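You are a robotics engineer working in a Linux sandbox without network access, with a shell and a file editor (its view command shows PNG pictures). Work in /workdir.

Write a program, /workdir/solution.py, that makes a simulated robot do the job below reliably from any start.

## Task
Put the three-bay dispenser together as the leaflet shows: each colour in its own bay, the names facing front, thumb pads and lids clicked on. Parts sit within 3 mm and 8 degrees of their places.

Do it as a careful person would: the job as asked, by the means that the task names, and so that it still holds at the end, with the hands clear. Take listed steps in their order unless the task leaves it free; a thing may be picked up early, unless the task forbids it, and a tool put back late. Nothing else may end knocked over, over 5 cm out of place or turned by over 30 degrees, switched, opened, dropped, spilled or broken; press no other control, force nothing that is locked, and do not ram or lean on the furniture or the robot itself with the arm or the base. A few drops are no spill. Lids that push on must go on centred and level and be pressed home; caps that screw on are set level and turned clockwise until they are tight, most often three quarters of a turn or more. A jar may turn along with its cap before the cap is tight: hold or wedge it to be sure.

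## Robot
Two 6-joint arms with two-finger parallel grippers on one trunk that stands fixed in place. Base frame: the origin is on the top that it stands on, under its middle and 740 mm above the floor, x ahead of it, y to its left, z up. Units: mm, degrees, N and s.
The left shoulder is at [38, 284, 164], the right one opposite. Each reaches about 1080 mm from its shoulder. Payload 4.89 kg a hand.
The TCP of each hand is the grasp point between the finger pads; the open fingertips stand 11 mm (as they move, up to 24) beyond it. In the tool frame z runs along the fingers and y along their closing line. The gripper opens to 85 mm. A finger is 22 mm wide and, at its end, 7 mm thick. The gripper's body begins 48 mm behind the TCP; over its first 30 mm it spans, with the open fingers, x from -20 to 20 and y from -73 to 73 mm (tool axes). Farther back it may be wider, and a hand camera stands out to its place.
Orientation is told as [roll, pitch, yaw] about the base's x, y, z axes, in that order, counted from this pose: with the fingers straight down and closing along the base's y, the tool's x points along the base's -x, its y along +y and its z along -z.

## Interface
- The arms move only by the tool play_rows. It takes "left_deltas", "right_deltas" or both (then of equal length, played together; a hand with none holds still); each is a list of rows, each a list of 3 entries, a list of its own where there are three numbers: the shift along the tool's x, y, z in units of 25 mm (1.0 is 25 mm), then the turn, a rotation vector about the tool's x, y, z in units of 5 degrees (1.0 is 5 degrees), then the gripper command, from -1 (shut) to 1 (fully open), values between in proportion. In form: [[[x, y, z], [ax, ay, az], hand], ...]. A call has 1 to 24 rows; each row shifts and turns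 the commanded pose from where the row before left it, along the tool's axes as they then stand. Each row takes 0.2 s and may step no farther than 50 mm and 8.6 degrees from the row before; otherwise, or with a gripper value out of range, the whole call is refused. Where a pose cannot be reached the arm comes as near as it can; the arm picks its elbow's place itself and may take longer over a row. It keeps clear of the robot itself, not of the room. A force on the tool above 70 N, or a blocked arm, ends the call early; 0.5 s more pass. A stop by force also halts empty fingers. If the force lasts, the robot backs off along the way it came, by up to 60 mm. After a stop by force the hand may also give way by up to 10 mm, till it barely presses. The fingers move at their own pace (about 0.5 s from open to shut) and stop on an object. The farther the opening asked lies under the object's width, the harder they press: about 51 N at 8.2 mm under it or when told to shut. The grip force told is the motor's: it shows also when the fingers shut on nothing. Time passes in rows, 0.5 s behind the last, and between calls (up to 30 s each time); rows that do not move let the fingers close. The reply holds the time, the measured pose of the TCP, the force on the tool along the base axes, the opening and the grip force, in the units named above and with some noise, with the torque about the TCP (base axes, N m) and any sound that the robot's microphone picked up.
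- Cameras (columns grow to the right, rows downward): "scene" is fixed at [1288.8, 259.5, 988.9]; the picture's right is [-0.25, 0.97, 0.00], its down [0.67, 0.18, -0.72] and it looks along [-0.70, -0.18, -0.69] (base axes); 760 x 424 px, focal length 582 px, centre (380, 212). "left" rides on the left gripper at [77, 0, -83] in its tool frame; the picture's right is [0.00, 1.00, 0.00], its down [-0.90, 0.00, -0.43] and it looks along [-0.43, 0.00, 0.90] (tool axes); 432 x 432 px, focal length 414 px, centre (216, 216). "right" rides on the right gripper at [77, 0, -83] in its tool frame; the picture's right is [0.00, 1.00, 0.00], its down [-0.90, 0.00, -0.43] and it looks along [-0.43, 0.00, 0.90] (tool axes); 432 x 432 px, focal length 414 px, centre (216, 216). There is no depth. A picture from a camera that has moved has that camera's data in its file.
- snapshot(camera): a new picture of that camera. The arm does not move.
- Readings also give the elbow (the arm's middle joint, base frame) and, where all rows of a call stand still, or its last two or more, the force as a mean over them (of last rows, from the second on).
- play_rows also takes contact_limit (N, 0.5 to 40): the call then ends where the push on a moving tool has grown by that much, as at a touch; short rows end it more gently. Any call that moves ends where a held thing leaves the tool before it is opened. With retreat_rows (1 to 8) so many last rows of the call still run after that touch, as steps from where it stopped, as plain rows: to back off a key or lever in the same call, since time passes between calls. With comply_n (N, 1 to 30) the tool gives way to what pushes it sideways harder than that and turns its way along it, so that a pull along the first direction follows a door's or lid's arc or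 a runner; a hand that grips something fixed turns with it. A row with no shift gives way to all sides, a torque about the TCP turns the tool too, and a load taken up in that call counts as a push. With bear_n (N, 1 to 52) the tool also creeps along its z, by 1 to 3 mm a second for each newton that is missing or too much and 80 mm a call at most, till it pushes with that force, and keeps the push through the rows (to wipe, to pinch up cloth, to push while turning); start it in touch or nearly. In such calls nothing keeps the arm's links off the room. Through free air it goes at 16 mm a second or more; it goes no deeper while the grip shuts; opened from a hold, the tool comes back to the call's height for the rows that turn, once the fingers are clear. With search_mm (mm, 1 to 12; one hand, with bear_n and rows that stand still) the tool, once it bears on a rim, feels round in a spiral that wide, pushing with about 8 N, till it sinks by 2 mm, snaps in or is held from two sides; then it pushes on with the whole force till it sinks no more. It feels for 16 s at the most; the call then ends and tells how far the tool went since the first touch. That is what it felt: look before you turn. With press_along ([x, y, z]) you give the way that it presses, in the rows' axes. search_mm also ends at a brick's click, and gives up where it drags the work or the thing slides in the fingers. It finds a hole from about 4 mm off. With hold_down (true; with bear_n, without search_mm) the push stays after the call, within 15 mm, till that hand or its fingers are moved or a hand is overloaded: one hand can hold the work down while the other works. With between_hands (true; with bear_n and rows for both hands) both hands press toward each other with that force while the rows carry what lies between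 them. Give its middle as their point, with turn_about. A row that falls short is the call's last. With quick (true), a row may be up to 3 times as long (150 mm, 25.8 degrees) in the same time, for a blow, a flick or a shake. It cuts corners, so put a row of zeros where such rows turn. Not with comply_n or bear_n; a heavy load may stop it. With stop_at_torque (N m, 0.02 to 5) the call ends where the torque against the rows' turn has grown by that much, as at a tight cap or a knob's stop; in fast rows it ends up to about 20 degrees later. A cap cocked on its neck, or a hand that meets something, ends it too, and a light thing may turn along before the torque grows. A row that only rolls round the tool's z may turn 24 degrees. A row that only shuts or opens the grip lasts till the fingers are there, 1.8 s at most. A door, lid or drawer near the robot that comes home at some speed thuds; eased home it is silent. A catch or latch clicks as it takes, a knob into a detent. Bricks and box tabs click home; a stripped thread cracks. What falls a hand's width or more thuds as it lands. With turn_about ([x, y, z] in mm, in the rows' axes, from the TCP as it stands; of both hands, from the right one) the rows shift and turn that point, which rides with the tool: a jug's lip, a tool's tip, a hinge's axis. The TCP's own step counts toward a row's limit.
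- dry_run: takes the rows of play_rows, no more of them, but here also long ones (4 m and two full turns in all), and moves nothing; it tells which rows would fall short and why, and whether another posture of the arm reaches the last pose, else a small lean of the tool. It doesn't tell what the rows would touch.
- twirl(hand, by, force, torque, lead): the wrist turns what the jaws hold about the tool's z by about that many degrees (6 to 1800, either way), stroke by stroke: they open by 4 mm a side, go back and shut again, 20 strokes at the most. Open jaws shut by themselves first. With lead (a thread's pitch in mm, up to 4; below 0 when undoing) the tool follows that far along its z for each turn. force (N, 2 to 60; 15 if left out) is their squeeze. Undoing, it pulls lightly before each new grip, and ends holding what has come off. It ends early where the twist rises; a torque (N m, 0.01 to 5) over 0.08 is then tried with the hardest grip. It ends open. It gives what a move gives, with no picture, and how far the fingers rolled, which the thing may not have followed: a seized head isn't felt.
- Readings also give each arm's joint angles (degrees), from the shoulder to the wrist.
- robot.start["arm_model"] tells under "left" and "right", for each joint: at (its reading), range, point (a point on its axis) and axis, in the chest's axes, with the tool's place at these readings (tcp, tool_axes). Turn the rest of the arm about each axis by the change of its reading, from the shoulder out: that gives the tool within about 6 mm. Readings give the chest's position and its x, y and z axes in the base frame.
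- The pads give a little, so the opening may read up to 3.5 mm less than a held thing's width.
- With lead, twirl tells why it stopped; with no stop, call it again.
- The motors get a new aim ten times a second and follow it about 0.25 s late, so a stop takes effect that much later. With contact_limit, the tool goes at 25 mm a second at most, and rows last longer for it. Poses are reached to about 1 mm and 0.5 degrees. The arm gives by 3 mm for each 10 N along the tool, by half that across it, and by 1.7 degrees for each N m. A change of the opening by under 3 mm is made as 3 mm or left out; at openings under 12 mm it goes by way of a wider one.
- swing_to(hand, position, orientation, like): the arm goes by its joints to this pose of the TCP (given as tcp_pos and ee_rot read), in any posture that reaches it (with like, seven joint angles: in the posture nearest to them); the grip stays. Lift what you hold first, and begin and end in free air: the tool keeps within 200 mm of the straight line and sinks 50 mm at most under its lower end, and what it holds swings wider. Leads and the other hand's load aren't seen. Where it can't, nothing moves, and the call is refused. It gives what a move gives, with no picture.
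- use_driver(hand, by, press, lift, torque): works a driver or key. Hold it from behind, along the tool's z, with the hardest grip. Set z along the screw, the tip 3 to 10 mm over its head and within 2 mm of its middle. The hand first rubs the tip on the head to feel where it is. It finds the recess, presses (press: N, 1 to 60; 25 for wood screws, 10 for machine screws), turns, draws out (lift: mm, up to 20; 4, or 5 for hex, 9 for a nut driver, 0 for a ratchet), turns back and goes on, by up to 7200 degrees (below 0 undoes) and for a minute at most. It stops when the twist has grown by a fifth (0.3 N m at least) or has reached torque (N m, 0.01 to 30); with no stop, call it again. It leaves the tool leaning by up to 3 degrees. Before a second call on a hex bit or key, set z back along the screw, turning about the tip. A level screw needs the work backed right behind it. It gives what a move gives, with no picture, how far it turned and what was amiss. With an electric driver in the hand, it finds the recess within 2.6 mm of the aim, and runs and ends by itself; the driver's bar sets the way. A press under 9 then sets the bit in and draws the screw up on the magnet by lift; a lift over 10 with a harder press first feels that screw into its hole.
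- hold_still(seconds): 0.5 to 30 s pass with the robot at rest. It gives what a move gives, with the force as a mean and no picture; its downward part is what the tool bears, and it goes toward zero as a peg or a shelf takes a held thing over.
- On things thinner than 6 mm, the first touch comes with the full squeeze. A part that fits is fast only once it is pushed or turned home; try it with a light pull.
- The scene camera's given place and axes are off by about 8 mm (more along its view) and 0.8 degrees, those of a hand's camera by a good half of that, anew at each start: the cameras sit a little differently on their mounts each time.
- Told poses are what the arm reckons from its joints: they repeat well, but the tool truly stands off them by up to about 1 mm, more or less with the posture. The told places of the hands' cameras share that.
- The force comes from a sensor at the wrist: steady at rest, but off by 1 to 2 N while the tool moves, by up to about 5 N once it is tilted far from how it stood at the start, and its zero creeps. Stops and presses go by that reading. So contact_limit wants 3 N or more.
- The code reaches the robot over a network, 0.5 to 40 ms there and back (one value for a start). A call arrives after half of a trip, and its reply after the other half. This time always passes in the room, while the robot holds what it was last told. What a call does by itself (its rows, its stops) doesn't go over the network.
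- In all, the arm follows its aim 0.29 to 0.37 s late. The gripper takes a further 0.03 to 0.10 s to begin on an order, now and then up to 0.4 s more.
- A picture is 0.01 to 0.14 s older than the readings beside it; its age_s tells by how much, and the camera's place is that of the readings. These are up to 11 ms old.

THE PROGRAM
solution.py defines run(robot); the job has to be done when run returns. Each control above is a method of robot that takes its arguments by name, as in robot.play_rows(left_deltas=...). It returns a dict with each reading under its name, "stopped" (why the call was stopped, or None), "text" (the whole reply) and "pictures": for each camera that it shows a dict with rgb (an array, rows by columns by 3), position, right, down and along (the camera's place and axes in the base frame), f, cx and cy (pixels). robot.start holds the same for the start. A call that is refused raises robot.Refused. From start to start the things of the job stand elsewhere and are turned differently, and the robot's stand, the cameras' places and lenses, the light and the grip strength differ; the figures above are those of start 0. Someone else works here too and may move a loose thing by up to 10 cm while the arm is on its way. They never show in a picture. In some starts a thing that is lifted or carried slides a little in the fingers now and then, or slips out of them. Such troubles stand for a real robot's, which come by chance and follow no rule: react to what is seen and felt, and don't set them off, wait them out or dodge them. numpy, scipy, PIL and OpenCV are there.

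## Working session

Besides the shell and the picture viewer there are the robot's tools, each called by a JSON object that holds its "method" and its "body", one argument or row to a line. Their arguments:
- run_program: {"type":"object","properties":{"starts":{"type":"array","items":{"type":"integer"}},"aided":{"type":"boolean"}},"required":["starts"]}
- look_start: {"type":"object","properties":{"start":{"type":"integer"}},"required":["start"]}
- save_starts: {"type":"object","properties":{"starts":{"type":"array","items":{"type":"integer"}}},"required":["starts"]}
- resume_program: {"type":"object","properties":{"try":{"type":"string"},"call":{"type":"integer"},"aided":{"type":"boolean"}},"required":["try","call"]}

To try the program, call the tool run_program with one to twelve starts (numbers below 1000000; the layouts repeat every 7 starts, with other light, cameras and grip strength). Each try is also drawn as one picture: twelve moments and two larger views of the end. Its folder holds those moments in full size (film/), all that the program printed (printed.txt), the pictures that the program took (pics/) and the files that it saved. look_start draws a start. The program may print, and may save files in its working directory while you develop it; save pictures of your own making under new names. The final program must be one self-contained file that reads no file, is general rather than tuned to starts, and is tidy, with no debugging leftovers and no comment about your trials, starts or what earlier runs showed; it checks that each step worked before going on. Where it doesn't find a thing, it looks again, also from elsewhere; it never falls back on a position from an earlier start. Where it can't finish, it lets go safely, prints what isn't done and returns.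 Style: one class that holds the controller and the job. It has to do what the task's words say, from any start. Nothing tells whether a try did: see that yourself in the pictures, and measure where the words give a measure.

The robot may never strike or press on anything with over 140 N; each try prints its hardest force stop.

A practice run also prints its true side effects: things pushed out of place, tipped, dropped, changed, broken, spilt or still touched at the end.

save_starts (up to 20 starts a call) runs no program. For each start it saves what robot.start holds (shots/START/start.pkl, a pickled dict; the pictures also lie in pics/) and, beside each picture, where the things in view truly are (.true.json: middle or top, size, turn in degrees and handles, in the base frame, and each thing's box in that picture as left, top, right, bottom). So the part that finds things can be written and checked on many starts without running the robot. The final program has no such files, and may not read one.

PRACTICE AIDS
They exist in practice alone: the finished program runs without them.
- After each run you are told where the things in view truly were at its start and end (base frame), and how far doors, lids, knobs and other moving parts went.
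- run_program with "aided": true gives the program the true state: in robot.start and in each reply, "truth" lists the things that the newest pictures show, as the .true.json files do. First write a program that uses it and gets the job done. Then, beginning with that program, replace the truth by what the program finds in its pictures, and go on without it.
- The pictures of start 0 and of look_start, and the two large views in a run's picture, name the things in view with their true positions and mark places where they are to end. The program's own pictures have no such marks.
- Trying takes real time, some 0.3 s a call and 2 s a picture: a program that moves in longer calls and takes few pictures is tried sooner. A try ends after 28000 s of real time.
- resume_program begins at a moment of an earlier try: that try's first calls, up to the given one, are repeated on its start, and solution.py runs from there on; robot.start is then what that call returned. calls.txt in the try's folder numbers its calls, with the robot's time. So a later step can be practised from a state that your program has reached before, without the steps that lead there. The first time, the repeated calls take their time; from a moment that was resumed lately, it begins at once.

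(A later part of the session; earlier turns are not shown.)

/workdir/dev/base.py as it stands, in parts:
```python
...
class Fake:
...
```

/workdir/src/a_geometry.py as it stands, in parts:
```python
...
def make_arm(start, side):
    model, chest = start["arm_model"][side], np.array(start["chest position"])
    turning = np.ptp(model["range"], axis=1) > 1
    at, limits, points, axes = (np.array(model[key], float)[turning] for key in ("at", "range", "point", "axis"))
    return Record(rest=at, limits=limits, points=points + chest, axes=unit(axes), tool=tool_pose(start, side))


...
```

```bash
cd /workdir && cut -c1-250 runs/011_start0/log.txt | sed -n '235,400p' | grep -v "^ *[0-9.]* #[0-9]*     " ; grep -n -B8 -A3 "fell short" runs/011_start0/log.txt | cut -c1-250; sed -n 276,284p runs/011_start0/calls.txt
```

```text
 514.6 #357   follow[73] frame True 16/18 moved [-0.3  0.5  0. ] [-0.  -0.   0.1] at [322.8  20.2  56. ] err [-1.2  0.2 -0. ] lean 0.0/0 yaw 54.4/55.0
 519.7 #361    ! play_rows stopped in row 5 (right hand): the force on the tool changed by as much as was asked; the commanded pose now l None [0.7, 0.5, -1.5]
 526.3 #369   push 18 -> 0.1 click False 7.5:-0(0,0) 5.5:0(0,0) 3.1:-0(0,0) 0.4:1(0,-0) 0.3:7(-0,-1) 0.2:12(-1,0) 0.2:16(0,-0) 0.1:18(0,-1) 0.4:1(0,1) xy [ 0.1 -0.2]
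 528.7 #372   follow[74] frame True 122/127 moved [ 0.3 -0.7 -0. ] [ 0.   0.  -0.2] at [323.1  19.5  56. ] err [-0.9 -0.5 -0. ] lean 0.0/0 yaw 54.2/55.0
 528.7 #372   follow[74] pad True 37/38 moved [ 0.2 -0.5  0.4] [-0.  0.  0.] at [395.6  53.8  85.4] err [-0.4 -1.2 -0.6] lean 0.0/0 yaw 84.4/133.0
 534.3 #375    ! play_rows stopped in row 4 (right hand): the force on the tool changed by as much as was asked; the commanded pose now l None [0.3, -0.7, 0.4]
 537.5 #379    ! play_rows  snap [-2.5, -1.6, 20.7]
 538.4 #380   push 60 -> -1.3 click True -0.0:1(-0,-0) -0.1:4(-0,-0) -0.3:11(0,-1) -0.3:16(-3,-2) -1.3:21(-3,-1) -1.1:1(-0,-0) xy [0.1 0.3]
 541.0 #383   follow[75] frame True 187/193 moved [ 0.   0.7 -0. ] [0.  0.  0.1] at [323.1  20.3  56. ] err [-0.9  0.3 -0. ] lean 0.0/0 yaw 54.3/55.0
 541.0 #383   follow[75] pad True 38/38 moved [ 0.7  0.5 -0.1] [ 0.  -0.   0.2] at [396.3  54.3  85.3] err [ 0.3 -0.7  0.3] lean 0.0/0 yaw 84.6/133.0
 541.0 #383 ===== pad 0 cpu 96
 544.7 #386   look[76] pad heading 152 elev 52
 544.7 #386   rank 2 best 40 rival -25 hollow [0.0] at [ 193.8 -229.9   10.9] err [-1.2  0.1 -2.1] lean 0.3/0 yaw 3.8/46.0
 544.7 #387    dry: hort: row 5, 6, 7, 8, 9 (row 5: the arm would meet the robot's body; short by 4.0 mm and 6.0 degrees; no cl
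 553.6 #391   look[77] pad heading -116 elev 52
 553.6 #391   rank 2 best 80 rival -48 hollow [0.0, 0.0] at [ 195.4 -230.5   12.7] err [ 0.4 -0.5 -0.3] lean 0.3/0 yaw 3.8/46.0
 553.6 #391  examined pad yellow ['40/40', '40/40'] at [ 195.4 -230.5   12.7] err [ 0.4 -0.5 -0.3] lean 0.3/0 yaw 3.8/46.0
 553.6 #393  plan 12 ('w', 30, 'tilt', 20, 'yaw 64 -> 144', 'lean 0', '[314.1 -59.5  76.5]')
 561.8 #396   follow[78] pad True 35/38 moved [-0.9  0.8  0. ] [-0.  -0.  -0.1] at [ 194.5 -229.8   12.7] err [-0.5  0.2 -0.3] lean 0.3/0 yaw 3.8/46.0
 565.3 #399   follow[79] pad True 34/38 moved [-0.  -0.1  0. ] [0.  0.  0.1] at [ 194.4 -229.9   12.8] err [-0.6  0.1 -0.2] lean 0.3/0 yaw 3.8/46.0
 568.4 #401  picked pad w 29.6 hold [-5.6  0.  30. ]
 572.1 #403   follow[80] pad True 26/35 moved [-0.5 -0.2 -0.6] [-0.8  0.5 -0. ] at [337.  -75.6 109.3] err [-1.  -0.6 -0.7] lean 0.9/0 yaw 84.4/127.0
 572.1 #403   follow[80] frame False 9/12 moved [0. 0. 0.] [-0.  0.  0.] at [323.1  20.3  56. ] err [-0.9  0.3 -0. ] lean 0.0/0 yaw 54.3/55.0
 572.1 #403 SETBACK RuntimeError('the frame is no longer where it was') ['insert']
 577.7 #406   follow[81] pad True 23/35 moved [-0.2 -0.1  0.3] [-0.1  0.   0. ] at [ 194.9 -230.    36.3] err [-1.1  1.   0.3] lean 0.3/1 yaw 3.8/46.0
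 583.5 #410    ! play_rows stopped in row 11 (right hand): the force on the tool changed by as much as was asked; the commanded pose now  None [-0.3, -0.3, -0.3]
 585.1 #412   push 4 -> 2.5 click False 2.5:1(-0,-0) 2.5:4(-1,-0) 2.5:1(-0,-0) xy [0.3 0.5]
 597.8 #425 frame True (['0/0', '0/0'], 'at [323.1  20.3  56. ] err [-0.9  0.3 -0. ] lean 0.0/0 yaw 54.3/55.0', ('yellow', 'pink', 'teal'), (array([ 2.9, -0.5, -5.7]), array([0.4, 0.1, 0.4])))
 597.8 #425 parts True 3 leaflet [269.  190.9]
 597.8 #425 ===== pad 0 cpu 106
 597.8 #426    dry: hort: row 9 (row 9: the arm would meet the robot's body; short by 131.0 mm and 0.0 degrees; no clear postur
 597.8 #427    dry: hort: row 9 (row 9: the arm would meet the robot's body; short by 65.0 mm and 0.0 degrees; no clear posture
 597.8 #428    dry: hort: row 9 (row 9: the arm would meet the robot's body; short by 127.0 mm and 0.0 degrees; no clear postur
 597.8 #429    dry: hort: row 9 (row 9: the arm would meet the robot's body; short by 17.0 mm and 0.0 degrees; no clear posture
 611.2 #432   look[85] pad heading 64 elev 66
 611.2 #432   rank 2 best 28 rival -7 hollow [0.0] at [ 194.8 -229.7   12.6] err [-0.2  0.3 -0.4] lean 0.3/0 yaw 3.0/46.0
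 615.4 #435   look[86] pad heading 153 elev 52
 615.4 #435   rank 2 best 68 rival -24 hollow [0.0, 0.0] at [ 194.8 -229.9   12.5] err [-0.2  0.1 -0.5] lean 0.3/0 yaw 5.1/46.0
 615.4 #435  examined pad yellow ['33/38', '40/40'] at [ 194.8 -229.9   12.5] err [-0.2  0.1 -0.5] lean 0.3/0 yaw 5.1/46.0
 615.4 #437  plan 12 ('w', 30, 'tilt', 20, 'yaw 35 -> -36', 'lean 0', '[314.1 -59.5  76.5]')
 621.9 #439   follow[87] pad True 31/38 moved [-0.1  0.9  0. ] [ 0.  -0.   0.1] at [ 194.8 -229.    12.5] err [-0.2  1.  -0.5] lean 0.3/0 yaw 5.2/46.0
 627.2 #444   follow[88] pad True 31/38 moved [-0.2  0.2  0. ] [-0. -0.  0.] at [ 194.6 -228.8   12.5] err [-0.4  1.2 -0.5] lean 0.3/0 yaw 5.2/46.0
 632.8 #449  picked pad w 29.2 hold [-5.6  0.  30.4]
 636.0 #451   follow[89] pad True 26/32 moved [ 0.1  0.5 -0.5] [-0.3  0.6  0. ] at [336.9 -75.3 109.9] err [-0.1  0.7 -1.1] lean 0.5/0 yaw -65.5/-25.0
 636.0 #451   follow[89] frame True 161/176 moved [ 1.3  0.9 -0. ] [0.  0.  0.2] at [324.4  21.2  56. ] err [ 0.4  1.2 -0. ] lean 0.0/0 yaw 54.5/55.0
 641.2 #455    ! play_rows stopped in row 5 (right hand): the force on the tool changed by as much as was asked; the commanded pose now l None [0.7, -2.3, 0.1]
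 647.0 #462   push 18 -> -0.1 click False 7.3:-0(0,-0) 7.5:6(-1,-4) 2.3:1(0,-1) 0.3:0(0,-0) 0.1:5(-1,-0) -0.1:14(-1,-1) -0.1:17(-1,-1) 0.1:1(0,0) xy [ 0.8 -0.8]
 649.4 #465   follow[90] frame True 264/293 moved [-0.  -0.5 -0. ] [ 0.  -0.   0.2] at [324.4  20.7  56. ] err [ 0.4  0.7 -0. ] lean 0.0/0 yaw 54.7/55.0
 649.4 #465   follow[90] pad True 29/38 moved [ 0.5 -0.3  0.4] [-0.  -0.  -0.1] at [316.2 -58.9  85.4] err [ 0.2  0.1 -0.6] lean 0.1/0 yaw -65.6/-24.0
 655.6 #469    ! play_rows stopped in row 4 (right hand): the force on the tool changed by as much as was asked; the commanded pose now l None [0.2, -0.2, 1.0]
 659.7 #474    ! play_rows  snap [-4.5, -2.9, 28.9]
 660.5 #475   push 60 -> -1.5 click True 0.1:1(0,0) 0.0:5(-0,-1) -0.2:14(-2,-2) -0.3:18(-1,-2) -0.4:26(-2,-1) -1.5:29(-4,-2) -1.2:1(1,0) xy [-1.  -0.6]
 663.2 #478   follow[91] frame True 180/203 moved [-0.3  0.2 -0. ] [-0.   0.  -0.1] at [324.   20.9  56. ] err [ 0.   0.9 -0. ] lean 0.0/0 yaw 54.6/55.0
 663.2 #478   follow[91] pad True 31/38 moved [-0.6 -0.1 -0.2] [ 0. -0. -0.] at [315.6 -58.9  85.2] err [-0.4  1.1  0.2] lean 0.1/0 yaw -65.6/-24.0
 663.2 #478 ===== chamber 0 cpu 108
 668.4 #481   look[92] chamber heading 104 elev 52
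 668.4 #481   rank 4 best 166 rival 138 hollow [1.0] at [600.8 297.2  53.7] err [-0.2  0.2 -0.3] lean 0.0/0 yaw 44.6/45.0
 672.6 #484   look[93] chamber heading -165 elev 80
 672.6 #484   rank 5 best 303 rival 275 hollow [1.0, 1.0] at [601.1 296.2  54.8] err [ 0.1 -0.8  0.8] lean 0.0/0 yaw 44.9/45.0
 672.6 #484  examined chamber yellow ['143/143', '112/114'] at [601.1 296.2  54.8] err [ 0.1 -0.8  0.8] lean 0.0/0 yaw 44.9/45.0
 672.6 #486  plan 1 ('w', 50.5, 'tilt', -10, 'yaw 45 -> 55', 'lean 0', '[273.1 -28.8  92. ]')
 680.0 #489   follow[94] chamber True 115/115 moved [-0.5  1.  -0.1] [-0.   0.  -0.3] at [600.7 297.2  54.7] err [-0.3  0.2  0.7] lean 0.0/0 yaw 44.6/45.0
 685.8 #494   follow[95] chamber True 86/87 moved [-0.1  0.2 -0.3] [-0.  0.  0.] at [600.6 297.4  54.4] err [-0.4  0.4  0.4] lean 0.0/0 yaw 44.6/45.0
 691.9 #499  picked chamber w 50.0 hold [15.3  0.  94.2]
 696.2 #501   follow[96] chamber True 87/98 moved [-0.2  0.9 -0.2] [-0.3  0.3 -0.3] at [276.6 -30.  177.4] err [-0.4  1.   0.4] lean 0.6/0 yaw 54.4/55.0
 696.2 #501   follow[96] frame True 98/105 moved [-0.4 -0.7 -0. ] [ 0. -0. -0.] at [323.6  20.2  56. ] err [-0.4  0.2 -0. ] lean 0.0/0 yaw 54.6/55.0
 703.5 #506    ! play_rows stopped in row 8 (right hand): the force on the tool changed by as much as was asked; the commanded pose now l None [0.7, -0.4, 0.7]
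 706.0 #509   push 14 -> 0.1 click False 0.1:1(0,0) 0.1:6(-0,-1) 0.1:13(0,0) 0.2:1(1,0) xy [ 0.6 -0.3]
 708.4 #512   follow[97] frame True 200/216 moved [-0.1 -0.4 -0. ] [ 0.  -0.  -0.1] at [323.5  19.8  56. ] err [-0.5 -0.2 -0. ] lean 0.0/0 yaw 54.5/55.0
 708.4 #512   follow[97] chamber True 95/112 moved [ 0.2 -0.1  0.2] [-0.2  0.4  0.6] at [272.9 -29.6 142.2] err [-0.1  0.4  0.2] lean 0.5/0 yaw 55.2/55.0
 708.4 #512 ===== chamber 1 cpu 110
 711.7 #515   look[98] chamber heading 105 elev 52
 711.7 #515   rank 4 best 168 rival 140 hollow [1.0] at [473.5 169.8  54. ] err [-0.5 -0.2  0. ] lean 0.0/0 yaw 44.6/45.0
 715.1 #518   look[99] chamber heading 165 elev 52
 715.1 #518   rank 5 best 336 rival 280 hollow [1.0, 1.0] at [473.6 169.4  54.7] err [-0.4 -0.6  0.7] lean 0.0/0 yaw 44.7/45.0
 715.1 #518  examined chamber pink ['143/143', '143/143'] at [473.6 169.4  54.7] err [-0.4 -0.6  0.7] lean 0.0/0 yaw 44.7/45.0
 715.1 #520  plan 1 ('w', 50.5, 'tilt', 0, 'yaw 45 -> 54', 'lean 0', '[313.1  27.2  92. ]')
 721.0 #522   follow[100] chamber True 114/114 moved [-0.4  0.3 -0.1] [-0.   0.   0.2] at [473.2 169.7  54.6] err [-0.8 -0.3  0.6] lean 0.0/0 yaw 44.8/45.0
 724.7 #525   follow[101] chamber True 100/100 moved [ 0.1  0.6 -0.1] [-0.  0.  0.] at [473.3 170.3  54.5] err [-0.7  0.3  0.5] lean 0.0/0 yaw 44.8/45.0
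 730.9 #530  picked chamber w 50.0 hold [ 0.4  0.  93.9]
 734.0 #532   follow[102] chamber True 53/57 moved [ 0.2  0.7 -0.3] [-0.6 -0.6 -0.1] at [316.6  25.1 175.9] err [ 0.6  1.1 -0.1] lean 0.6/0 yaw 54.5/55.0
 734.0 #532   follow[102] frame True 81/83 moved [-0.4  0.6  0. ] [-0.  0.  0.] at [323.1  20.4  56. ] err [-0.9  0.4 -0. ] lean 0.0/0 yaw 54.5/55.0
 740.6 #537    ! play_rows stopped in row 5 (right hand): the force on the tool changed by as much as was asked; the commanded pose now l None [1.1, -0.1, -0.6]
 746.3 #544   push 14 -> 0.3 click False 9.0:0(1,0) 8.5:3(1,0) 3.8:0(0,0) 1.7:0(0,0) 0.5:4(1,1) 0.4:9(-0,-0) 0.3:13(0,-1) 0.8:1(-0,0) xy [0.7 0.4]
 748.8 #547   follow[103] frame True 110/113 moved [-0.1 -0.2 -0. ] [ 0.  0. -0.] at [323.   20.2  56. ] err [-1.   0.2 -0. ] lean 0.0/0 yaw 54.5/55.0
 748.8 #547   follow[103] chamber True 62/62 moved [ 0.3 -0.1  0. ] [-0.5 -0.1 -0.3] at [313.   27.7 142. ] err [0.  0.7 0. ] lean 0.5/0 yaw 54.3/54.0
 748.8 #547 ===== chamber 2 cpu 112
 752.1 #550   look[104] chamber heading 104 elev 52
 752.1 #550   rank 4 best 168 rival 140 hollow [1.0] at [537.1 233.3  54.1] err [0.1 0.3 0.1] lean 0.0/0 yaw 44.6/45.0
 756.2 #553   look[105] chamber heading -165 elev 66
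 756.2 #553   rank 5 best 306 rival 261 hollow [1.0, 1.0] at [537.3 232.7  54.8] err [ 0.3 -0.3  0.8] lean 0.0/0 yaw 44.7/45.0
 756.2 #553  examined chamber teal ['143/143', '119/125'] at [537.3 232.7  54.8] err [ 0.3 -0.3  0.8] lean 0.0/0 yaw 44.7/45.0
 756.2 #555  plan 1 ('w', 50.5, 'tilt', 0, 'yaw 45 -> 54', 'lean 0', '[353.2  84.6  92. ]')
 763.4 #558   follow[106] chamber True 114/114 moved [-0.5  1.1 -0. ] [-0.   0.   0.3] at [536.8 233.8  54.8] err [-0.2  0.8  0.8] lean 0.0/0 yaw 44.9/45.0
 767.0 #561   follow[107] chamber True 97/98 moved [ 0.1  0.1 -0.2] [-0.  0. -0.] at [536.9 233.9  54.6] err [-0.1  0.9  0.6] lean 0.0/0 yaw 44.9/45.0
 773.2 #566  picked chamber w 50.0 hold [-1.1  0.  93.2]
 775.2 #567    ! play_rows stopped in row 8 (right hand): the held thing left the tool; the commanded pose is now the measured one thud [0.7, 0.1, -0.8]
 775.2 #567 SETBACK RuntimeError('the chamber slipped out of the fingers') ['insert', 'travel', 'travel', 'move', 'play', 'play']
173- 399.1 #273   follow[55] pad True 38/38 moved [ 0.3 -0.3 -0.1] [-0.  -0.   0.1] at [355.7  -3.4  85.4] err [-0.3 -1.4  0.4] lean 0.0/0 yaw 84.5/130.0
174- 399.1 #273 ===== pad 2 cpu 74
175- 399.1 #274    dry: hort: row 8, 9 (row 8: the arm would meet the robot's body; short by 18.0 mm and 1.0 degrees; no clear post
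176- 399.1 #275    dry: hort: row 8, 9 (row 8: the arm would meet the robot's body; short by 54.0 mm and 4.0 degrees; no clear post
177- 399.1 #276    dry: hort: row 8, 9 (row 8: the arm would meet the robot's body; short by 5.0 mm and 0.0 degrees; no clear postu
178- 402.7 #279   look[56] pad heading 151 elev 80
179- 402.7 #279   rank 2 best 38 rival 13 hollow [0.0] at [ 152.7 -278.5   12. ] err [-0.3 -0.5 -1. ] lean 0.0/0 yaw -1.1/48.0
180- 405.6 #282  examined pad teal ['38/38'] at [ 152.7 -278.5   12. ] err [-0.3 -0.5 -1. ] lean 0.0/0 yaw -1.1/48.0
181: 405.6 #282 SETBACK RuntimeError('the arm fell short') ['examine', 'examine', 'look_closely', 'look_closely', 'travel', 'travel', 'move']
182- 417.3 #293 frame True (['0/0'], 'at [323.1  19.7  56. ] err [-0.9 -0.3 -0. ] lean 0.0/0 yaw 54.3/55.0', ('yellow', 'pink', 'teal'), (array([ 2.9, -0.5, -5.7]), array([0.4, 0.1, 0.4])))
183- 417.3 #293 parts True 3 leaflet [269.  190.9]
184- 417.3 #293     chamber pink ['0/0', '105/116', '114/114'] at [473.9 169.   53. ] err [-0.1 -1.  -1. ] lean 0.0/0 yaw 44.4/45.0
276 399.4 s dry_run
277 399.4 s dry_run
278 402.7 s play_rows
279 402.7 s snapshot
280 402.9 s dry_run
281 404.8 s play_rows
282 405.6 s play_rows
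283 407.2 s play_rows
284 408.2 s play_rows
```

```bash
cd /workdir && cut -c1-220 runs/011_start2/log.txt | grep -v "^ *[0-9.]* #[0-9]*     " | grep -v "look\[" | grep -v " rank " | tail -150
```

```text
 272.8 #155   follow[33] frame True 102/133 moved [-0.2 -0.4 -0. ] [-0.  0. -0.] at [338.    7.3  56. ] err [ 1.  -0.7 -0. ] lean 0.0/0 yaw 24.1/24.0
 272.8 #155   follow[33] pump True 40/61 moved [-0.4  0.5 -0.1] [0. 0. 0.] at [268.6  -8.7  70.9] err [ 0.6  0.3 -0.1] lean 0.0/0 yaw 24.1/60.0
 272.8 #155 ===== pump 2 cpu 76
 279.9 #161  examined pump None ['41/70', '66/71'] at [  56.7 -184.3   36.5] err [-0.3 -0.3 -0.5] lean 0.0/0 yaw -0.7/37.0
 279.9 #163  plan 12 ('w', 33.4, 'tilt', 10, 'yaw 89 -> 114', 'lean 0', '[396.7  47.5  38. ]')
 285.5 #165   follow[36] pump True 67/70 moved [-0.4  0.2  0. ] [-0.   0.  -0.1] at [  56.3 -184.1   36.5] err [-0.7 -0.1 -0.5] lean 0.0/0 yaw -0.8/37.0
 287.9 #167   follow[37] pump True 63/70 moved [ 0.1 -0.2 -0. ] [-0.   0.  -0.1] at [  56.4 -184.3   36.5] err [-0.6 -0.3 -0.5] lean 0.0/0 yaw -0.8/37.0
 293.0 #171  picked pump w 33.7 hold [-9.9  0.  67.7]
 297.4 #173   follow[38] pump True 53/59 moved [-0.4 -0.1 -1. ] [-0.7 -0.3  0. ] at [396.6  47.  122.2] err [-0.4  0.  -1.8] lean 1.2/1 yaw 23.7/62.0
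 297.4 #173   follow[38] frame True 123/139 moved [-0.5  0.9 -0. ] [0.  0.  0.1] at [337.4   8.2  56. ] err [ 0.4  0.2 -0. ] lean 0.0/0 yaw 24.1/24.0
 304.1 #177   push 8 -> -1.1 click False -1.0:-0(0,-0) -1.1:7(-2,-2) -0.5:-1(3,-1) xy [-0.8  0. ]
 306.5 #180   follow[39] frame True 150/156 moved [-0.3  0.2 -0. ] [-0.   0.  -0.1] at [337.1   8.4  56. ] err [ 0.1  0.4 -0. ] lean 0.0/0 yaw 24.1/24.0
 306.5 #180   follow[39] pump True 63/70 moved [-0.9 -0.1 -0.1] [-0.1 -0.  -0.1] at [395.2  48.4  70.9] err [ 0.2 -0.6 -0.1] lean 0.1/0 yaw 24.1/61.0
 306.5 #180 ===== pad 0 cpu 79
 306.5 #181    dry: hort: row 8, 9 (row 8: the arm would meet the robot's body; short by 10.0 mm and 1.0 degrees; no clear post
 306.5 #182    dry: hort: row 8, 9 (row 8: the arm would meet the robot's body; short by 31.0 mm and 3.0 degrees; no clear post
 318.9 #189  examined pad yellow ['40/40', '40/40'] at [ 172.5 -228.5   12.3] err [ 0.5  0.5 -0.7] lean 0.0/0 yaw 1.9/37.0
 318.9 #191  plan 12 ('w', 30, 'tilt', 20, 'yaw 62 -> 114', 'lean 0', '[289.2 -55.9  76.5]')
 327.1 #194   follow[42] pad True 32/38 moved [-0.4  0.4  0. ] [-0. -0.  0.] at [ 172.1 -228.1   12.4] err [ 0.1  0.9 -0.6] lean 0.0/0 yaw 1.9/37.0
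 329.6 #196   follow[43] pad True 32/38 moved [-0.5 -0.1 -0. ] [-0. -0. -0.] at [ 171.6 -228.3   12.3] err [-0.4  0.7 -0.7] lean 0.0/0 yaw 1.8/37.0
 335.1 #201  picked pad w 29.6 hold [-5.7  0.  30.1]
 337.9 #203   follow[44] pad True 26/37 moved [-0.3 -0.  -1. ] [-0.7  0.4 -0. ] at [301.3 -81.3 109.2] err [-0.7 -0.3 -0.8] lean 0.6/0 yaw 54.2/89.0
 337.9 #203   follow[44] frame False 1/6 moved [0. 0. 0.] [0. 0. 0.] at [337.1   8.4  56. ] err [ 0.1  0.4 -0. ] lean 0.0/0 yaw 24.1/24.0
 337.9 #203 SETBACK RuntimeError('the frame is no longer where it was') ['insert']
 342.7 #206   follow[45] pad True 26/37 moved [ 0.   0.1 -0.2] [-0.5  0.2 -0. ] at [ 170.6 -227.4   35.1] err [-0.4  0.6 -1.9] lean 0.6/1 yaw 1.6/37.0
 348.4 #210    ! play_rows stopped in row 11 (right hand): the force on the tool changed by as much as was asked; the commanded pose now  None [0.2, -1.2, 0.5]
 350.1 #212   push 4 -> 1.9 click False 2.0:1(0,-1) 1.9:4(-1,-1) 2.0:1(-0,-1) xy [0.3 0.2]
 362.7 #225 frame True (['0/0', '0/0'], 'at [337.1   8.4  56. ] err [ 0.1  0.4 -0. ] lean 0.0/0 yaw 24.1/24.0', ('yellow', 'pink', 'teal'), (array([ 3.5,  2.2, -5. ]), array([ 0.3, -0.5,  0.3])))
 362.7 #225 parts True 3 leaflet [220.7 158.9]
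 362.7 #225 ===== pad 1 cpu 98
 387.8 #231  examined pad pink ['34/40', '40/40'] at [ 224.3 -189.    12.4] err [ 0.3  1.  -0.6] lean 0.0/0 yaw 1.0/37.0
 387.8 #233  plan 12 ('w', 30, 'tilt', 10, 'yaw 61 -> 114', 'lean 0', '[353.1 -27.4  76.5]')
 393.4 #235   follow[51] pad True 35/38 moved [-0.3  0.   0. ] [-0.  -0.   0.1] at [ 224.  -189.    12.4] err [-0.   1.  -0.6] lean 0.0/0 yaw 1.1/37.0
 398.8 #240   follow[52] pad True 34/38 moved [ 0. -0.  0.] [-0.  -0.   0.2] at [ 224.  -189.    12.4] err [-0.   1.  -0.6] lean 0.0/0 yaw 1.3/37.0
 404.9 #245  picked pad w 29.6 hold [-2.9  0.  29.8]
 407.8 #247   follow[53] pad True 26/32 moved [-0.4  0.2 -0.3] [-0.3  0.2  0. ] at [364.4 -53.3 110.5] err [-0.6  0.7 -0.5] lean 0.2/0 yaw 53.9/90.0
 407.8 #247   follow[53] frame True 19/19 moved [ 0.4  0.3 -0. ] [ 0.  0. -0.] at [337.5   8.8  56. ] err [ 0.5  0.8 -0. ] lean 0.0/0 yaw 24.0/24.0
 413.4 #251    ! play_rows stopped in row 7 (right hand): the force on the tool changed by as much as was asked; the commanded pose now l None [0.0, -0.2, -0.1]
 416.6 #255   push 18 -> 0.1 click False 0.3:0(1,0) 0.3:5(-0,-1) 0.2:13(-2,-3) 0.1:17(-1,-1) 0.3:1(0,-0) xy [ 0.3 -0. ]
 419.0 #258   follow[54] frame True 128/136 moved [ 0.1 -0.9 -0. ] [ 0.  -0.   0.1] at [337.6   7.9  56. ] err [ 0.6 -0.1 -0. ] lean 0.0/0 yaw 24.1/24.0
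 419.0 #258   follow[54] pad True 38/38 moved [ 0.1 -0.5  0.3] [-0.   0.   0.1] at [353.6 -27.5  85.3] err [-0.4 -0.5 -0.7] lean 0.0/0 yaw 54.1/90.0
 426.0 #263    ! play_rows stopped in row 4 (right hand): the force on the tool changed by as much as was asked; the commanded pose now l None [0.0, -0.1, 0.6]
 429.2 #267    ! play_rows  snap [-3.9, -1.5, 22.3]
 430.0 #268   push 60 -> -0.9 click True 0.6:1(0,-0) 0.4:7(-1,-1) 0.3:12(-2,0) 0.2:18(-4,-3) -0.9:22(-4,-2) -0.7:1(-0,-0) xy [-1.   0.2]
 432.6 #271   follow[55] frame True 162/176 moved [-0.   0.4 -0. ] [-0.   0.   0.1] at [337.6   8.3  56. ] err [ 0.6  0.3 -0. ] lean 0.0/0 yaw 24.2/24.0
 432.6 #271   follow[55] pad True 38/38 moved [-0.2 -0.2 -0. ] [ 0.  -0.   0.1] at [353.4 -27.7  85.3] err [-0.6  0.3  0.3] lean 0.0/0 yaw 54.2/90.0
 432.6 #271 ===== pad 2 cpu 100
 432.6 #272    dry: hort: row 8, 9 (row 8: the arm would meet the robot's body; short by 37.0 mm and 4.0 degrees; no clear post
 432.6 #273    dry: hort: row 8, 9 (row 8: the arm would meet the robot's body; short by 32.0 mm and 1.0 degrees; no clear post
 436.1 #277    dry: hort: row 7, 8, 9 (row 7: the arm would meet the robot's body; short by 1.0 mm and 4.0 degrees; no clear po
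 444.7 #281  examined pad teal ['37/38', '40/40'] at [ 120.4 -267.8   12.1] err [-0.6  0.2 -0.9] lean 0.0/0 yaw 0.7/37.0
 444.7 #283  plan 12 ('w', 30, 'tilt', 20, 'yaw 61 -> 114', 'lean 0', '[417.5   1.2  76.5]')
 453.0 #286   follow[58] pad True 35/38 moved [-0.   0.3  0. ] [ 0. -0.  0.] at [ 120.4 -267.5   12.1] err [-0.6  0.5 -0.9] lean 0.0/0 yaw 0.7/37.0
 458.3 #291   follow[59] pad True 36/38 moved [-0.4  0.1  0. ] [ 0.   0.  -0.1] at [ 120.  -267.4   12.1] err [-1.   0.6 -0.9] lean 0.0/0 yaw 0.6/37.0
 463.8 #296  picked pad w 30.0 hold [-5.7  0.  30.2]
 467.0 #298   follow[60] pad True 34/37 moved [-0.2 -0.2 -0.6] [-0.6  0.4 -0. ] at [430.  -25.1 108.7] err [-0.  -0.1 -0.3] lean 0.9/0 yaw 53.8/90.0
 467.0 #298   follow[60] frame True 15/17 moved [ 0.5  0.3 -0. ] [0.  0.  0.1] at [338.1   8.6  56. ] err [ 1.1  0.6 -0. ] lean 0.0/0 yaw 24.3/24.0
 472.7 #302    ! play_rows stopped in row 7 (right hand): the force on the tool changed by as much as was asked; the commanded pose now l None [-0.3, 0.0, -0.2]
 476.9 #307   push 18 -> -0.0 click False 0.3:1(-1,1) 0.2:6(-1,-1) -0.0:13(-3,-2) -0.0:16(-4,-2) -0.0:18(-4,-0) 0.3:2(-0,0) xy [-0.5 -0.1]
 479.3 #310   follow[61] frame True 121/126 moved [-0.5 -0.3 -0. ] [ 0.   0.  -0.1] at [337.6   8.3  56. ] err [ 0.6  0.3 -0. ] lean 0.0/0 yaw 24.2/24.0
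 479.3 #310   follow[61] pad True 34/38 moved [-0.7 -0.2  0.3] [-0.  -0.   0.1] at [417.3   1.4  85.3] err [-0.7 -0.6 -0.7] lean 0.0/0 yaw 54.4/91.0
 485.7 #314    ! play_rows stopped in row 4 (right hand): the force on the tool changed by as much as was asked; the commanded pose now l None [-0.6, -0.7, 0.5]
 490.9 #320    ! play_rows  snap [-4.4, -2.3, 33.4]
 491.7 #321   push 60 -> -1.0 click True 0.5:0(0,-1) 0.4:7(-1,-2) 0.3:11(1,0) 0.2:16(-2,-3) 0.1:23(-2,-1) -0.0:28(-2,-2) -1.0:33(-4,-3) -0.8:1(0,-0) xy [-0.1 -0.1]
 494.3 #324   follow[62] frame True 202/207 moved [ 0.   0.5 -0. ] [-0.  0. -0.] at [337.6   8.8  56. ] err [ 0.6  0.8 -0. ] lean 0.0/0 yaw 24.1/24.0
 494.3 #324   follow[62] pad True 38/38 moved [-0.1 -0.2 -0.1] [ 0.  -0.   0.1] at [417.2   1.3  85.2] err [0.2 0.3 0.2] lean 0.0/0 yaw 54.5/91.0
 494.3 #324 ===== pad 0 cpu 102
 494.3 #325    dry: hort: row 8, 9 (row 8: the arm would meet the robot's body; short by 11.0 mm and 1.0 degrees; no clear post
 494.3 #326    dry: hort: row 8, 9 (row 8: the arm would meet the robot's body; short by 33.0 mm and 3.0 degrees; no clear post
 506.9 #333  examined pad yellow ['40/40', '39/40'] at [ 172.7 -228.6   12.8] err [ 0.7  0.4 -0.2] lean 0.0/0 yaw 3.3/37.0
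 506.9 #335  plan 12 ('w', 30, 'tilt', 20, 'yaw 63 -> 114', 'lean 0', '[289.8 -55.6  76.5]')
 515.0 #338   follow[65] pad True 32/38 moved [-1.1  0.3  0. ] [ 0. -0. -0.] at [ 171.6 -228.4   12.8] err [-0.4  0.6 -0.2] lean 0.0/0 yaw 3.3/37.0
 520.5 #343   follow[66] pad True 32/38 moved [-0.2 -0.1 -0.1] [ 0.   0.  -0.1] at [ 171.4 -228.5   12.7] err [-0.6  0.5 -0.3] lean 0.0/0 yaw 3.2/37.0
 526.5 #348  picked pad w 29.6 hold [-5.3  0.  29.6]
 529.4 #350   follow[67] pad True 25/37 moved [-0.4  0.1 -1. ] [-0.7  0.4 -0. ] at [300.3 -81.1 109.9] err [-0.7 -0.1 -1.1] lean 0.9/0 yaw 54.2/87.0
 529.4 #350   follow[67] frame True 16/17 moved [ 0.1 -1.3 -0. ] [ 0.  -0.   0.2] at [337.7   7.6  56. ] err [ 0.7 -0.4 -0. ] lean 0.0/0 yaw 24.4/24.0
 532.5 #352    ! play_rows stopped in row 6 (right hand): the force on the tool changed by as much as was asked; the commanded pose now l None [0.0, -0.1, -0.6]
 539.0 #360   push 18 -> -0.5 click False 7.5:0(-0,0) 5.3:0(-1,1) 2.0:-0(-0,1) 0.0:1(-0,1) -0.2:8(-1,-0) -0.3:14(-2,1) -0.3:16(-0,0) -0.5:19(-0,0) -0.2:1(-0,2) xy [-0.1  0.5]
 541.4 #363   follow[68] frame True 106/118 moved [ 0.3 -0.5 -0. ] [ 0. -0.  0.] at [338.    7.1  56. ] err [ 1.  -0.9 -0. ] lean 0.0/0 yaw 24.4/24.0
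 541.4 #363   follow[68] pad True 33/38 moved [-0.2 -0.1  0.2] [-0.  -0.1  0. ] at [289.9 -57.1  85.2] err [-0.1 -0.1 -0.8] lean 0.1/0 yaw 54.4/87.0
 548.8 #368    ! play_rows stopped in row 4 (right hand): the force on the tool changed by as much as was asked; the commanded pose now l None [-0.6, 0.2, 0.9]
 552.8 #373    ! play_rows  snap [-6.7, -2.7, 29.3]
 553.6 #374   push 60 -> -0.7 click True 0.6:1(1,-0) 0.5:8(-1,-1) 0.4:14(-2,-3) 0.3:19(-3,-4) 0.1:26(-4,-2) -0.7:30(-6,-3) -0.5:1(-0,-1) xy [-0.9 -0.4]
 556.2 #377   follow[69] frame True 193/198 moved [-0.   0.7 -0. ] [ 0.  -0.  -0.1] at [337.9   7.8  56. ] err [ 0.9 -0.2 -0. ] lean 0.0/0 yaw 24.2/24.0
 556.2 #377   follow[69] pad True 34/38 moved [-0.   0.4 -0. ] [ 0.  -0.   0.1] at [289.9 -56.7  85.2] err [-0.1  0.3  0.2] lean 0.1/0 yaw 54.5/87.0
 556.2 #377 ===== chamber 0 cpu 104
 566.5 #383  examined chamber yellow ['98/143', '92/115'] at [607.9 287.2  54.1] err [-0.1  0.2  0.1] lean 0.0/0 yaw 45.2/46.0
 566.5 #385  plan 1 ('w', 50.5, 'tilt', -10, 'yaw 45 -> 24', 'lean 0', '[268.9  -9.3  92. ]')
 573.1 #387   follow[72] chamber True 82/115 moved [ 0.3  1.4 -0.2] [ 0.   0.  -0.4] at [608.2 288.6  53.8] err [ 0.2  1.6 -0.2] lean 0.0/0 yaw 44.8/46.0
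 577.8 #391   follow[73] chamber True 70/91 moved [ 0.4 -0.1 -0.1] [ 0.  -0.  -0.3] at [608.7 288.6  53.7] err [ 0.7  1.6 -0.3] lean 0.0/0 yaw 44.6/46.0
 582.8 #395  picked chamber w 50.0 hold [15.6  0.  93.9]
 587.1 #397   follow[74] chamber True 71/101 moved [-0.3 -0.   0.1] [-0.1  0.6  0.1] at [270.6 -12.9 174.6] err [ 0.6  1.1 -0.4] lean 0.4/0 yaw 24.5/25.0
 587.1 #397   follow[74] frame True 84/91 moved [-0.4 -0.1 -0. ] [ 0.  -0.  -0.3] at [337.5   7.7  56. ] err [ 0.5 -0.3 -0. ] lean 0.0/0 yaw 24.0/24.0
 594.3 #402    ! play_rows stopped in row 8 (right hand): the force on the tool changed by as much as was asked; the commanded pose now l None [-0.4, 1.3, -0.1]
 596.7 #405   push 14 -> -0.4 click False -0.3:1(1,1) -0.3:5(1,-1) -0.4:13(-0,-2) -0.3:1(1,-0) xy [-0.4  0. ]
 599.1 #408   follow[75] frame True 187/206 moved [-0.2  0.6 -0. ] [ 0. -0.  0.] at [337.4   8.3  56. ] err [ 0.4  0.3 -0. ] lean 0.0/0 yaw 24.0/24.0
 599.1 #408   follow[75] chamber True 87/101 moved [ 0.1 -0.3 -0. ] [-0.4  0.4  0.1] at [268.5  -9.5 142. ] err [ 0.5  0.5 -0. ] lean 0.5/0 yaw 24.1/25.0
 599.1 #408 ===== chamber 1 cpu 109
 607.6 #414  examined chamber pink ['113/143', '122/143'] at [481.9 158.5  55.6] err [ 0.9 -0.5  1.6] lean 0.0/0 yaw 45.0/46.0
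 607.6 #416  plan 1 ('w', 50.5, 'tilt', 0, 'yaw 45 -> 24', 'lean 0', '[332.2  20.   92. ]')
 615.0 #418   follow[78] chamber True 102/114 moved [-0.1  1.3 -0.4] [ 0.   0.  -0.8] at [481.8 159.8  55.2] err [0.8 0.8 1.2] lean 0.0/0 yaw 44.3/46.0
 620.7 #423   follow[79] chamber True 89/115 moved [ 0.  -0.5 -0.6] [0.  0.  0.7] at [481.8 159.3  54.6] err [0.8 0.3 0.6] lean 0.0/0 yaw 44.9/46.0
 624.8 #426  picked chamber w 50.0 hold [ 0.4  0.  93.5]
 628.0 #428   follow[80] chamber True 67/73 moved [ 1.3  0.7 -1. ] [-0.3 -1.  -0.1] at [335.1  16.6 174.6] err [ 1.1  0.6 -0.4] lean 1.0/0 yaw 24.2/24.0
 628.0 #428   follow[80] frame True 61/72 moved [-1.1  1.1  0. ] [-0.  -0.  -0.1] at [336.2   9.5  56. ] err [-0.8  1.5 -0. ] lean 0.0/0 yaw 23.9/24.0
 634.5 #433    ! play_rows stopped in row 6 (right hand): the force on the tool changed by as much as was asked; the commanded pose now l None [0.0, -1.0, -1.1]
 640.2 #440   push 14 -> -0.4 click False 8.2:-1(0,-1) 6.1:0(0,-0) 4.0:1(2,-1) 1.3:2(2,1) -0.2:3(3,0) -0.3:8(1,-1) -0.4:13(1,-2) 0.1:-0(1,-1) xy [1.2 0.1]
 642.6 #443   follow[81] frame True 100/108 moved [ 0.7 -0.5 -0. ] [-0. -0. -0.] at [336.9   9.   56. ] err [-0.1  1.  -0. ] lean 0.0/0 yaw 23.9/24.0
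 642.6 #443   follow[81] chamber True 64/64 moved [ 1.1 -0.6 -0.4] [-0.4 -0.1  0.1] at [332.2  20.5 141.6] err [ 1.2  0.5 -0.4] lean 0.4/0 yaw 24.0/24.0
 642.6 #443 ===== chamber 2 cpu 114
 650.9 #449  examined chamber teal ['143/143', '119/125'] at [544.6 222.8  55.1] err [ 0.6 -0.2  1.1] lean 0.0/0 yaw 45.0/45.0
 650.9 #451  plan 1 ('w', 50.5, 'tilt', 0, 'yaw 45 -> 24', 'lean 0', '[395.7  49.   92. ]')
 658.1 #454   follow[84] chamber True 113/114 moved [ 0.1  0.7 -0.1] [ 0.   0.  -0.1] at [544.8 223.5  55. ] err [0.8 0.5 1. ] lean 0.0/0 yaw 44.9/45.0
 663.8 #459   follow[85] chamber True 115/115 moved [ 0.1 -0.1 -0.5] [ 0.  0. -0.] at [544.8 223.4  54.5] err [0.8 0.4 0.5] lean 0.0/0 yaw 44.9/45.0
 667.9 #462  picked chamber w 50.0 hold [ 0.6  0.  93.4]
 671.2 #464   follow[86] chamber True 61/80 moved [ 1.2  0.8 -1.1] [-0.4 -1.  -0.1] at [398.8  45.6 176.5] err [ 1.8  0.6 -0.5] lean 1.1/0 yaw 24.0/25.0
 671.2 #464   follow[86] frame True 50/71 moved [-1.1  0.9  0. ] [-0.  -0.   0.1] at [335.8   9.9  56. ] err [-1.2  1.9 -0. ] lean 0.0/0 yaw 24.0/24.0
 676.9 #468    ! play_rows stopped in row 6 (right hand): the force on the tool changed by as much as was asked; the commanded pose now l None [1.0, -0.3, 0.1]
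 683.3 #476   push 14 -> -0.4 click False 8.8:1(2,0) 8.5:5(2,-0) 7.8:9(2,-0) 2.3:2(3,0) 0.7:3(3,1) -0.3:5(2,0) -0.4:12(1,-1) -0.4:15(0,-1) -0.2:2(3,0) xy [1.6 0.1]
 685.7 #479   follow[87] frame True 63/83 moved [0.4 0.1 0. ] [-0.  -0.   0.2] at [336.2  10.   56. ] err [-0.8  2.  -0. ] lean 0.0/0 yaw 24.2/24.0
 685.7 #479   follow[87] chamber True 54/63 moved [ 1.2 -0.2  0.2] [-0.1 -0.  -0. ] at [395.8  49.7 142.2] err [0.8 0.7 0.2] lean 0.1/0 yaw 24.0/25.0
 685.7 #479 ===== lid 0 cpu 116
 693.2 #485  examined lid None ['65/66', '66/66'] at [552.9  89.1  16.9] err [-0.1  0.1 -0.1] lean 0.0/0 yaw 45.1/45.0
 693.2 #487  plan 2 ('w', 14, 'tilt', 0, 'yaw 45 -> 24', 'lean 0', '[267.2  -8.4 185. ]')
 697.4 #489   follow[90] lid False 0/52 moved [0. 0. 0.] [-0.  0.  0.] at [552.9  89.1  16.9] err [ 48.9 -30.9  -0.1] lean 0.0/0 yaw 45.1/45.0
 697.4 #489 SETBACK RuntimeError('the lid is no longer where it was') ['pick', 'pick']
 700.4 #492    dry: hort: row 1, 2 (row 1: joint 3 at its end (1 is at the shoulder); short by 38.0 mm and 0.0 degrees; another
 700.4 #493    dry: hort: row 1 (row 1: joint 3 at its end (1 is at the shoulder); short by 26.0 mm and 0.0 degrees; another po
 700.4 #494    dry: hort: row 1, 2 (row 1: joint 3 at its end (1 is at the shoulder); short by 10.0 mm and 0.0 degrees; another
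 700.4 #495    dry: hort: row 1 (row 1: joint 3 at its end (1 is at the shoulder); short by 18.0 mm and 0.0 degrees; another po
 700.4 #496    dry: hort: row 1 (row 1: joint 3 at its end (1 is at the shoulder); short by 18.0 mm and 0.0 degrees; another po
 700.4 #497    dry: hort: row 1, 2 (row 1: joint 3 at its end (1 is at the shoulder); short by 36.0 mm and 0.0 degrees; another
 700.4 #498    dry: hort: row 1, 2 (row 1: joint 3 at its end (1 is at the shoulder); short by 35.0 mm and 0.0 degrees; another
 700.4 #498 SETBACK in survey RuntimeError('the frame was not found')
 702.9 #501    dry: hort: row 1, 2 (row 1: joint 3 at its end (1 is at the shoulder); short by 38.0 mm and 0.0 degrees; another
 702.9 #502    dry: hort: row 1 (row 1: joint 3 at its end (1 is at the shoulder); short by 26.0 mm and 0.0 degrees; another po
 702.9 #503    dry: hort: row 1, 2 (row 1: joint 3 at its end (1 is at the shoulder); short by 10.0 mm and 0.0 degrees; another
 702.9 #504    dry: hort: row 1 (row 1: joint 3 at its end (1 is at the shoulder); short by 18.0 mm and 0.0 degrees; another po
 702.9 #505    dry: hort: row 1 (row 1: joint 3 at its end (1 is at the shoulder); short by 18.0 mm and 0.0 degrees; another po
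 702.9 #506    dry: hort: row 1, 2 (row 1: joint 3 at its end (1 is at the shoulder); short by 36.0 mm and 0.0 degrees; another
 702.9 #507    dry: hort: row 1, 2 (row 1: joint 3 at its end (1 is at the shoulder); short by 35.0 mm and 0.0 degrees; another
 702.9 #507 SETBACK in survey RuntimeError('the frame was not found')
 705.1 #510    dry: hort: row 1, 2 (row 1: joint 3 at its end (1 is at the shoulder); short by 38.0 mm and 0.0 degrees; another
 705.1 #511    dry: hort: row 1 (row 1: joint 3 at its end (1 is at the shoulder); short by 28.0 mm and 0.0 degrees; another po
 705.1 #512    dry: hort: row 1, 2 (row 1: joint 3 at its end (1 is at the shoulder); short by 10.0 mm and 0.0 degrees; another
 705.1 #513    dry: hort: row 1 (row 1: joint 3 at its end (1 is at the shoulder); short by 18.0 mm and 0.0 degrees; another po
 705.1 #514    dry: hort: row 1 (row 1: joint 3 at its end (1 is at the shoulder); short by 18.0 mm and 0.0 degrees; another po
 705.1 #515    dry: hort: row 1, 2 (row 1: joint 3 at its end (1 is at the shoulder); short by 37.0 mm and 0.0 degrees; another
 705.1 #516    dry: hort: row 1, 2 (row 1: joint 3 at its end (1 is at the shoulder); short by 36.0 mm and 0.0 degrees; another
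 705.1 #516 SETBACK in survey RuntimeError('the frame was not found')
```

```bash
cd /workdir && cat > /tmp/q.py <<'E'
exec(open('/workdir/dev/base.py').read())
f=Fake(0); a=make_arm(f.start,'right'); print(a.limits, a.rest, a.points, a.axes); print(f.start['arm_model']['right']['range']); print(f.start.keys())
E
python3 /tmp/q.py; cat build.sh; cat runs/011_start0/printed.txt | tail -20
```

```text
[[-170.  170.]
 [ -95.  112.]
 [   2.  164.]
 [ -66.  273.]
 [-170.  170.]
 [-175.  175.]] [  7.28  -1.83 100.78  98.91  89.99   7.29] [[  60.1 -420.2  164. ]
 [  42.6 -283.3  164. ]
 [  45.8 -415.   588.8]
 [ 429.9 -365.9  527.8]
 [ 413.8 -239.9  527.8]
 [ 512.9 -227.2  427.7]] [[ 0.    0.    1.  ]
 [-0.13  0.99  0.  ]
 [-0.13  0.99  0.  ]
 [ 0.13 -0.99  0.  ]
 [-0.99 -0.13  0.  ]
 [-0.    0.   -1.  ]]
[[-170.0, 170.0], [-95.0, 112.0], [0.0, 0.0], [2.0, 164.0], [-66.0, 273.0], [-170.0, 170.0], [-175.0, 175.0]]
dict_keys(['stopped', 'text', 't', 'left_tcp_pos', 'left_ee_rot', 'left_ft_force', 'left_ft_torque', 'left_gripper_width', 'left_gripper_force', 'left_joint angles', 'left_elbow', 'right_tcp_pos', 'right_ee_rot', 'right_ft_force', 'right_ft_torque', 'right_gripper_width', 'right_gripper_force', 'right_joint angles', 'right_elbow', 'chest position', 'chest axes', 'pictures', 'arm_model'])
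#!/bin/bash
# ./build.sh [extra files appended for development]
cd /workdir; cat src/a_* src/b_* src/c_* src/d_* src/e_* src/f_* "$@" > solution.py; python3 -m py_compile solution.py && wc -l solution.py; rm -rf __pycache__
[t=76.0 call 37] Looking again: there is no way to take the pump.
[t=110.4 call 55] Looking again: there is no way to take the pump.
[t=307.0 call 202] Looking again: the frame is no longer where it was.
[t=405.6 call 282] Looking again: the arm fell short.
[t=452.5 call 315] Looking again: the frame is no longer where it was.
[t=572.1 call 403] Looking again: the frame is no longer where it was.
[t=775.2 call 567] Looking again: the chamber slipped out of the fingers.
Not done: the chamber of bay 3, the lid of bay 1, the lid of bay 2, the lid of bay 3
t 776.5 calls 568 pics 108 cpu 114
```

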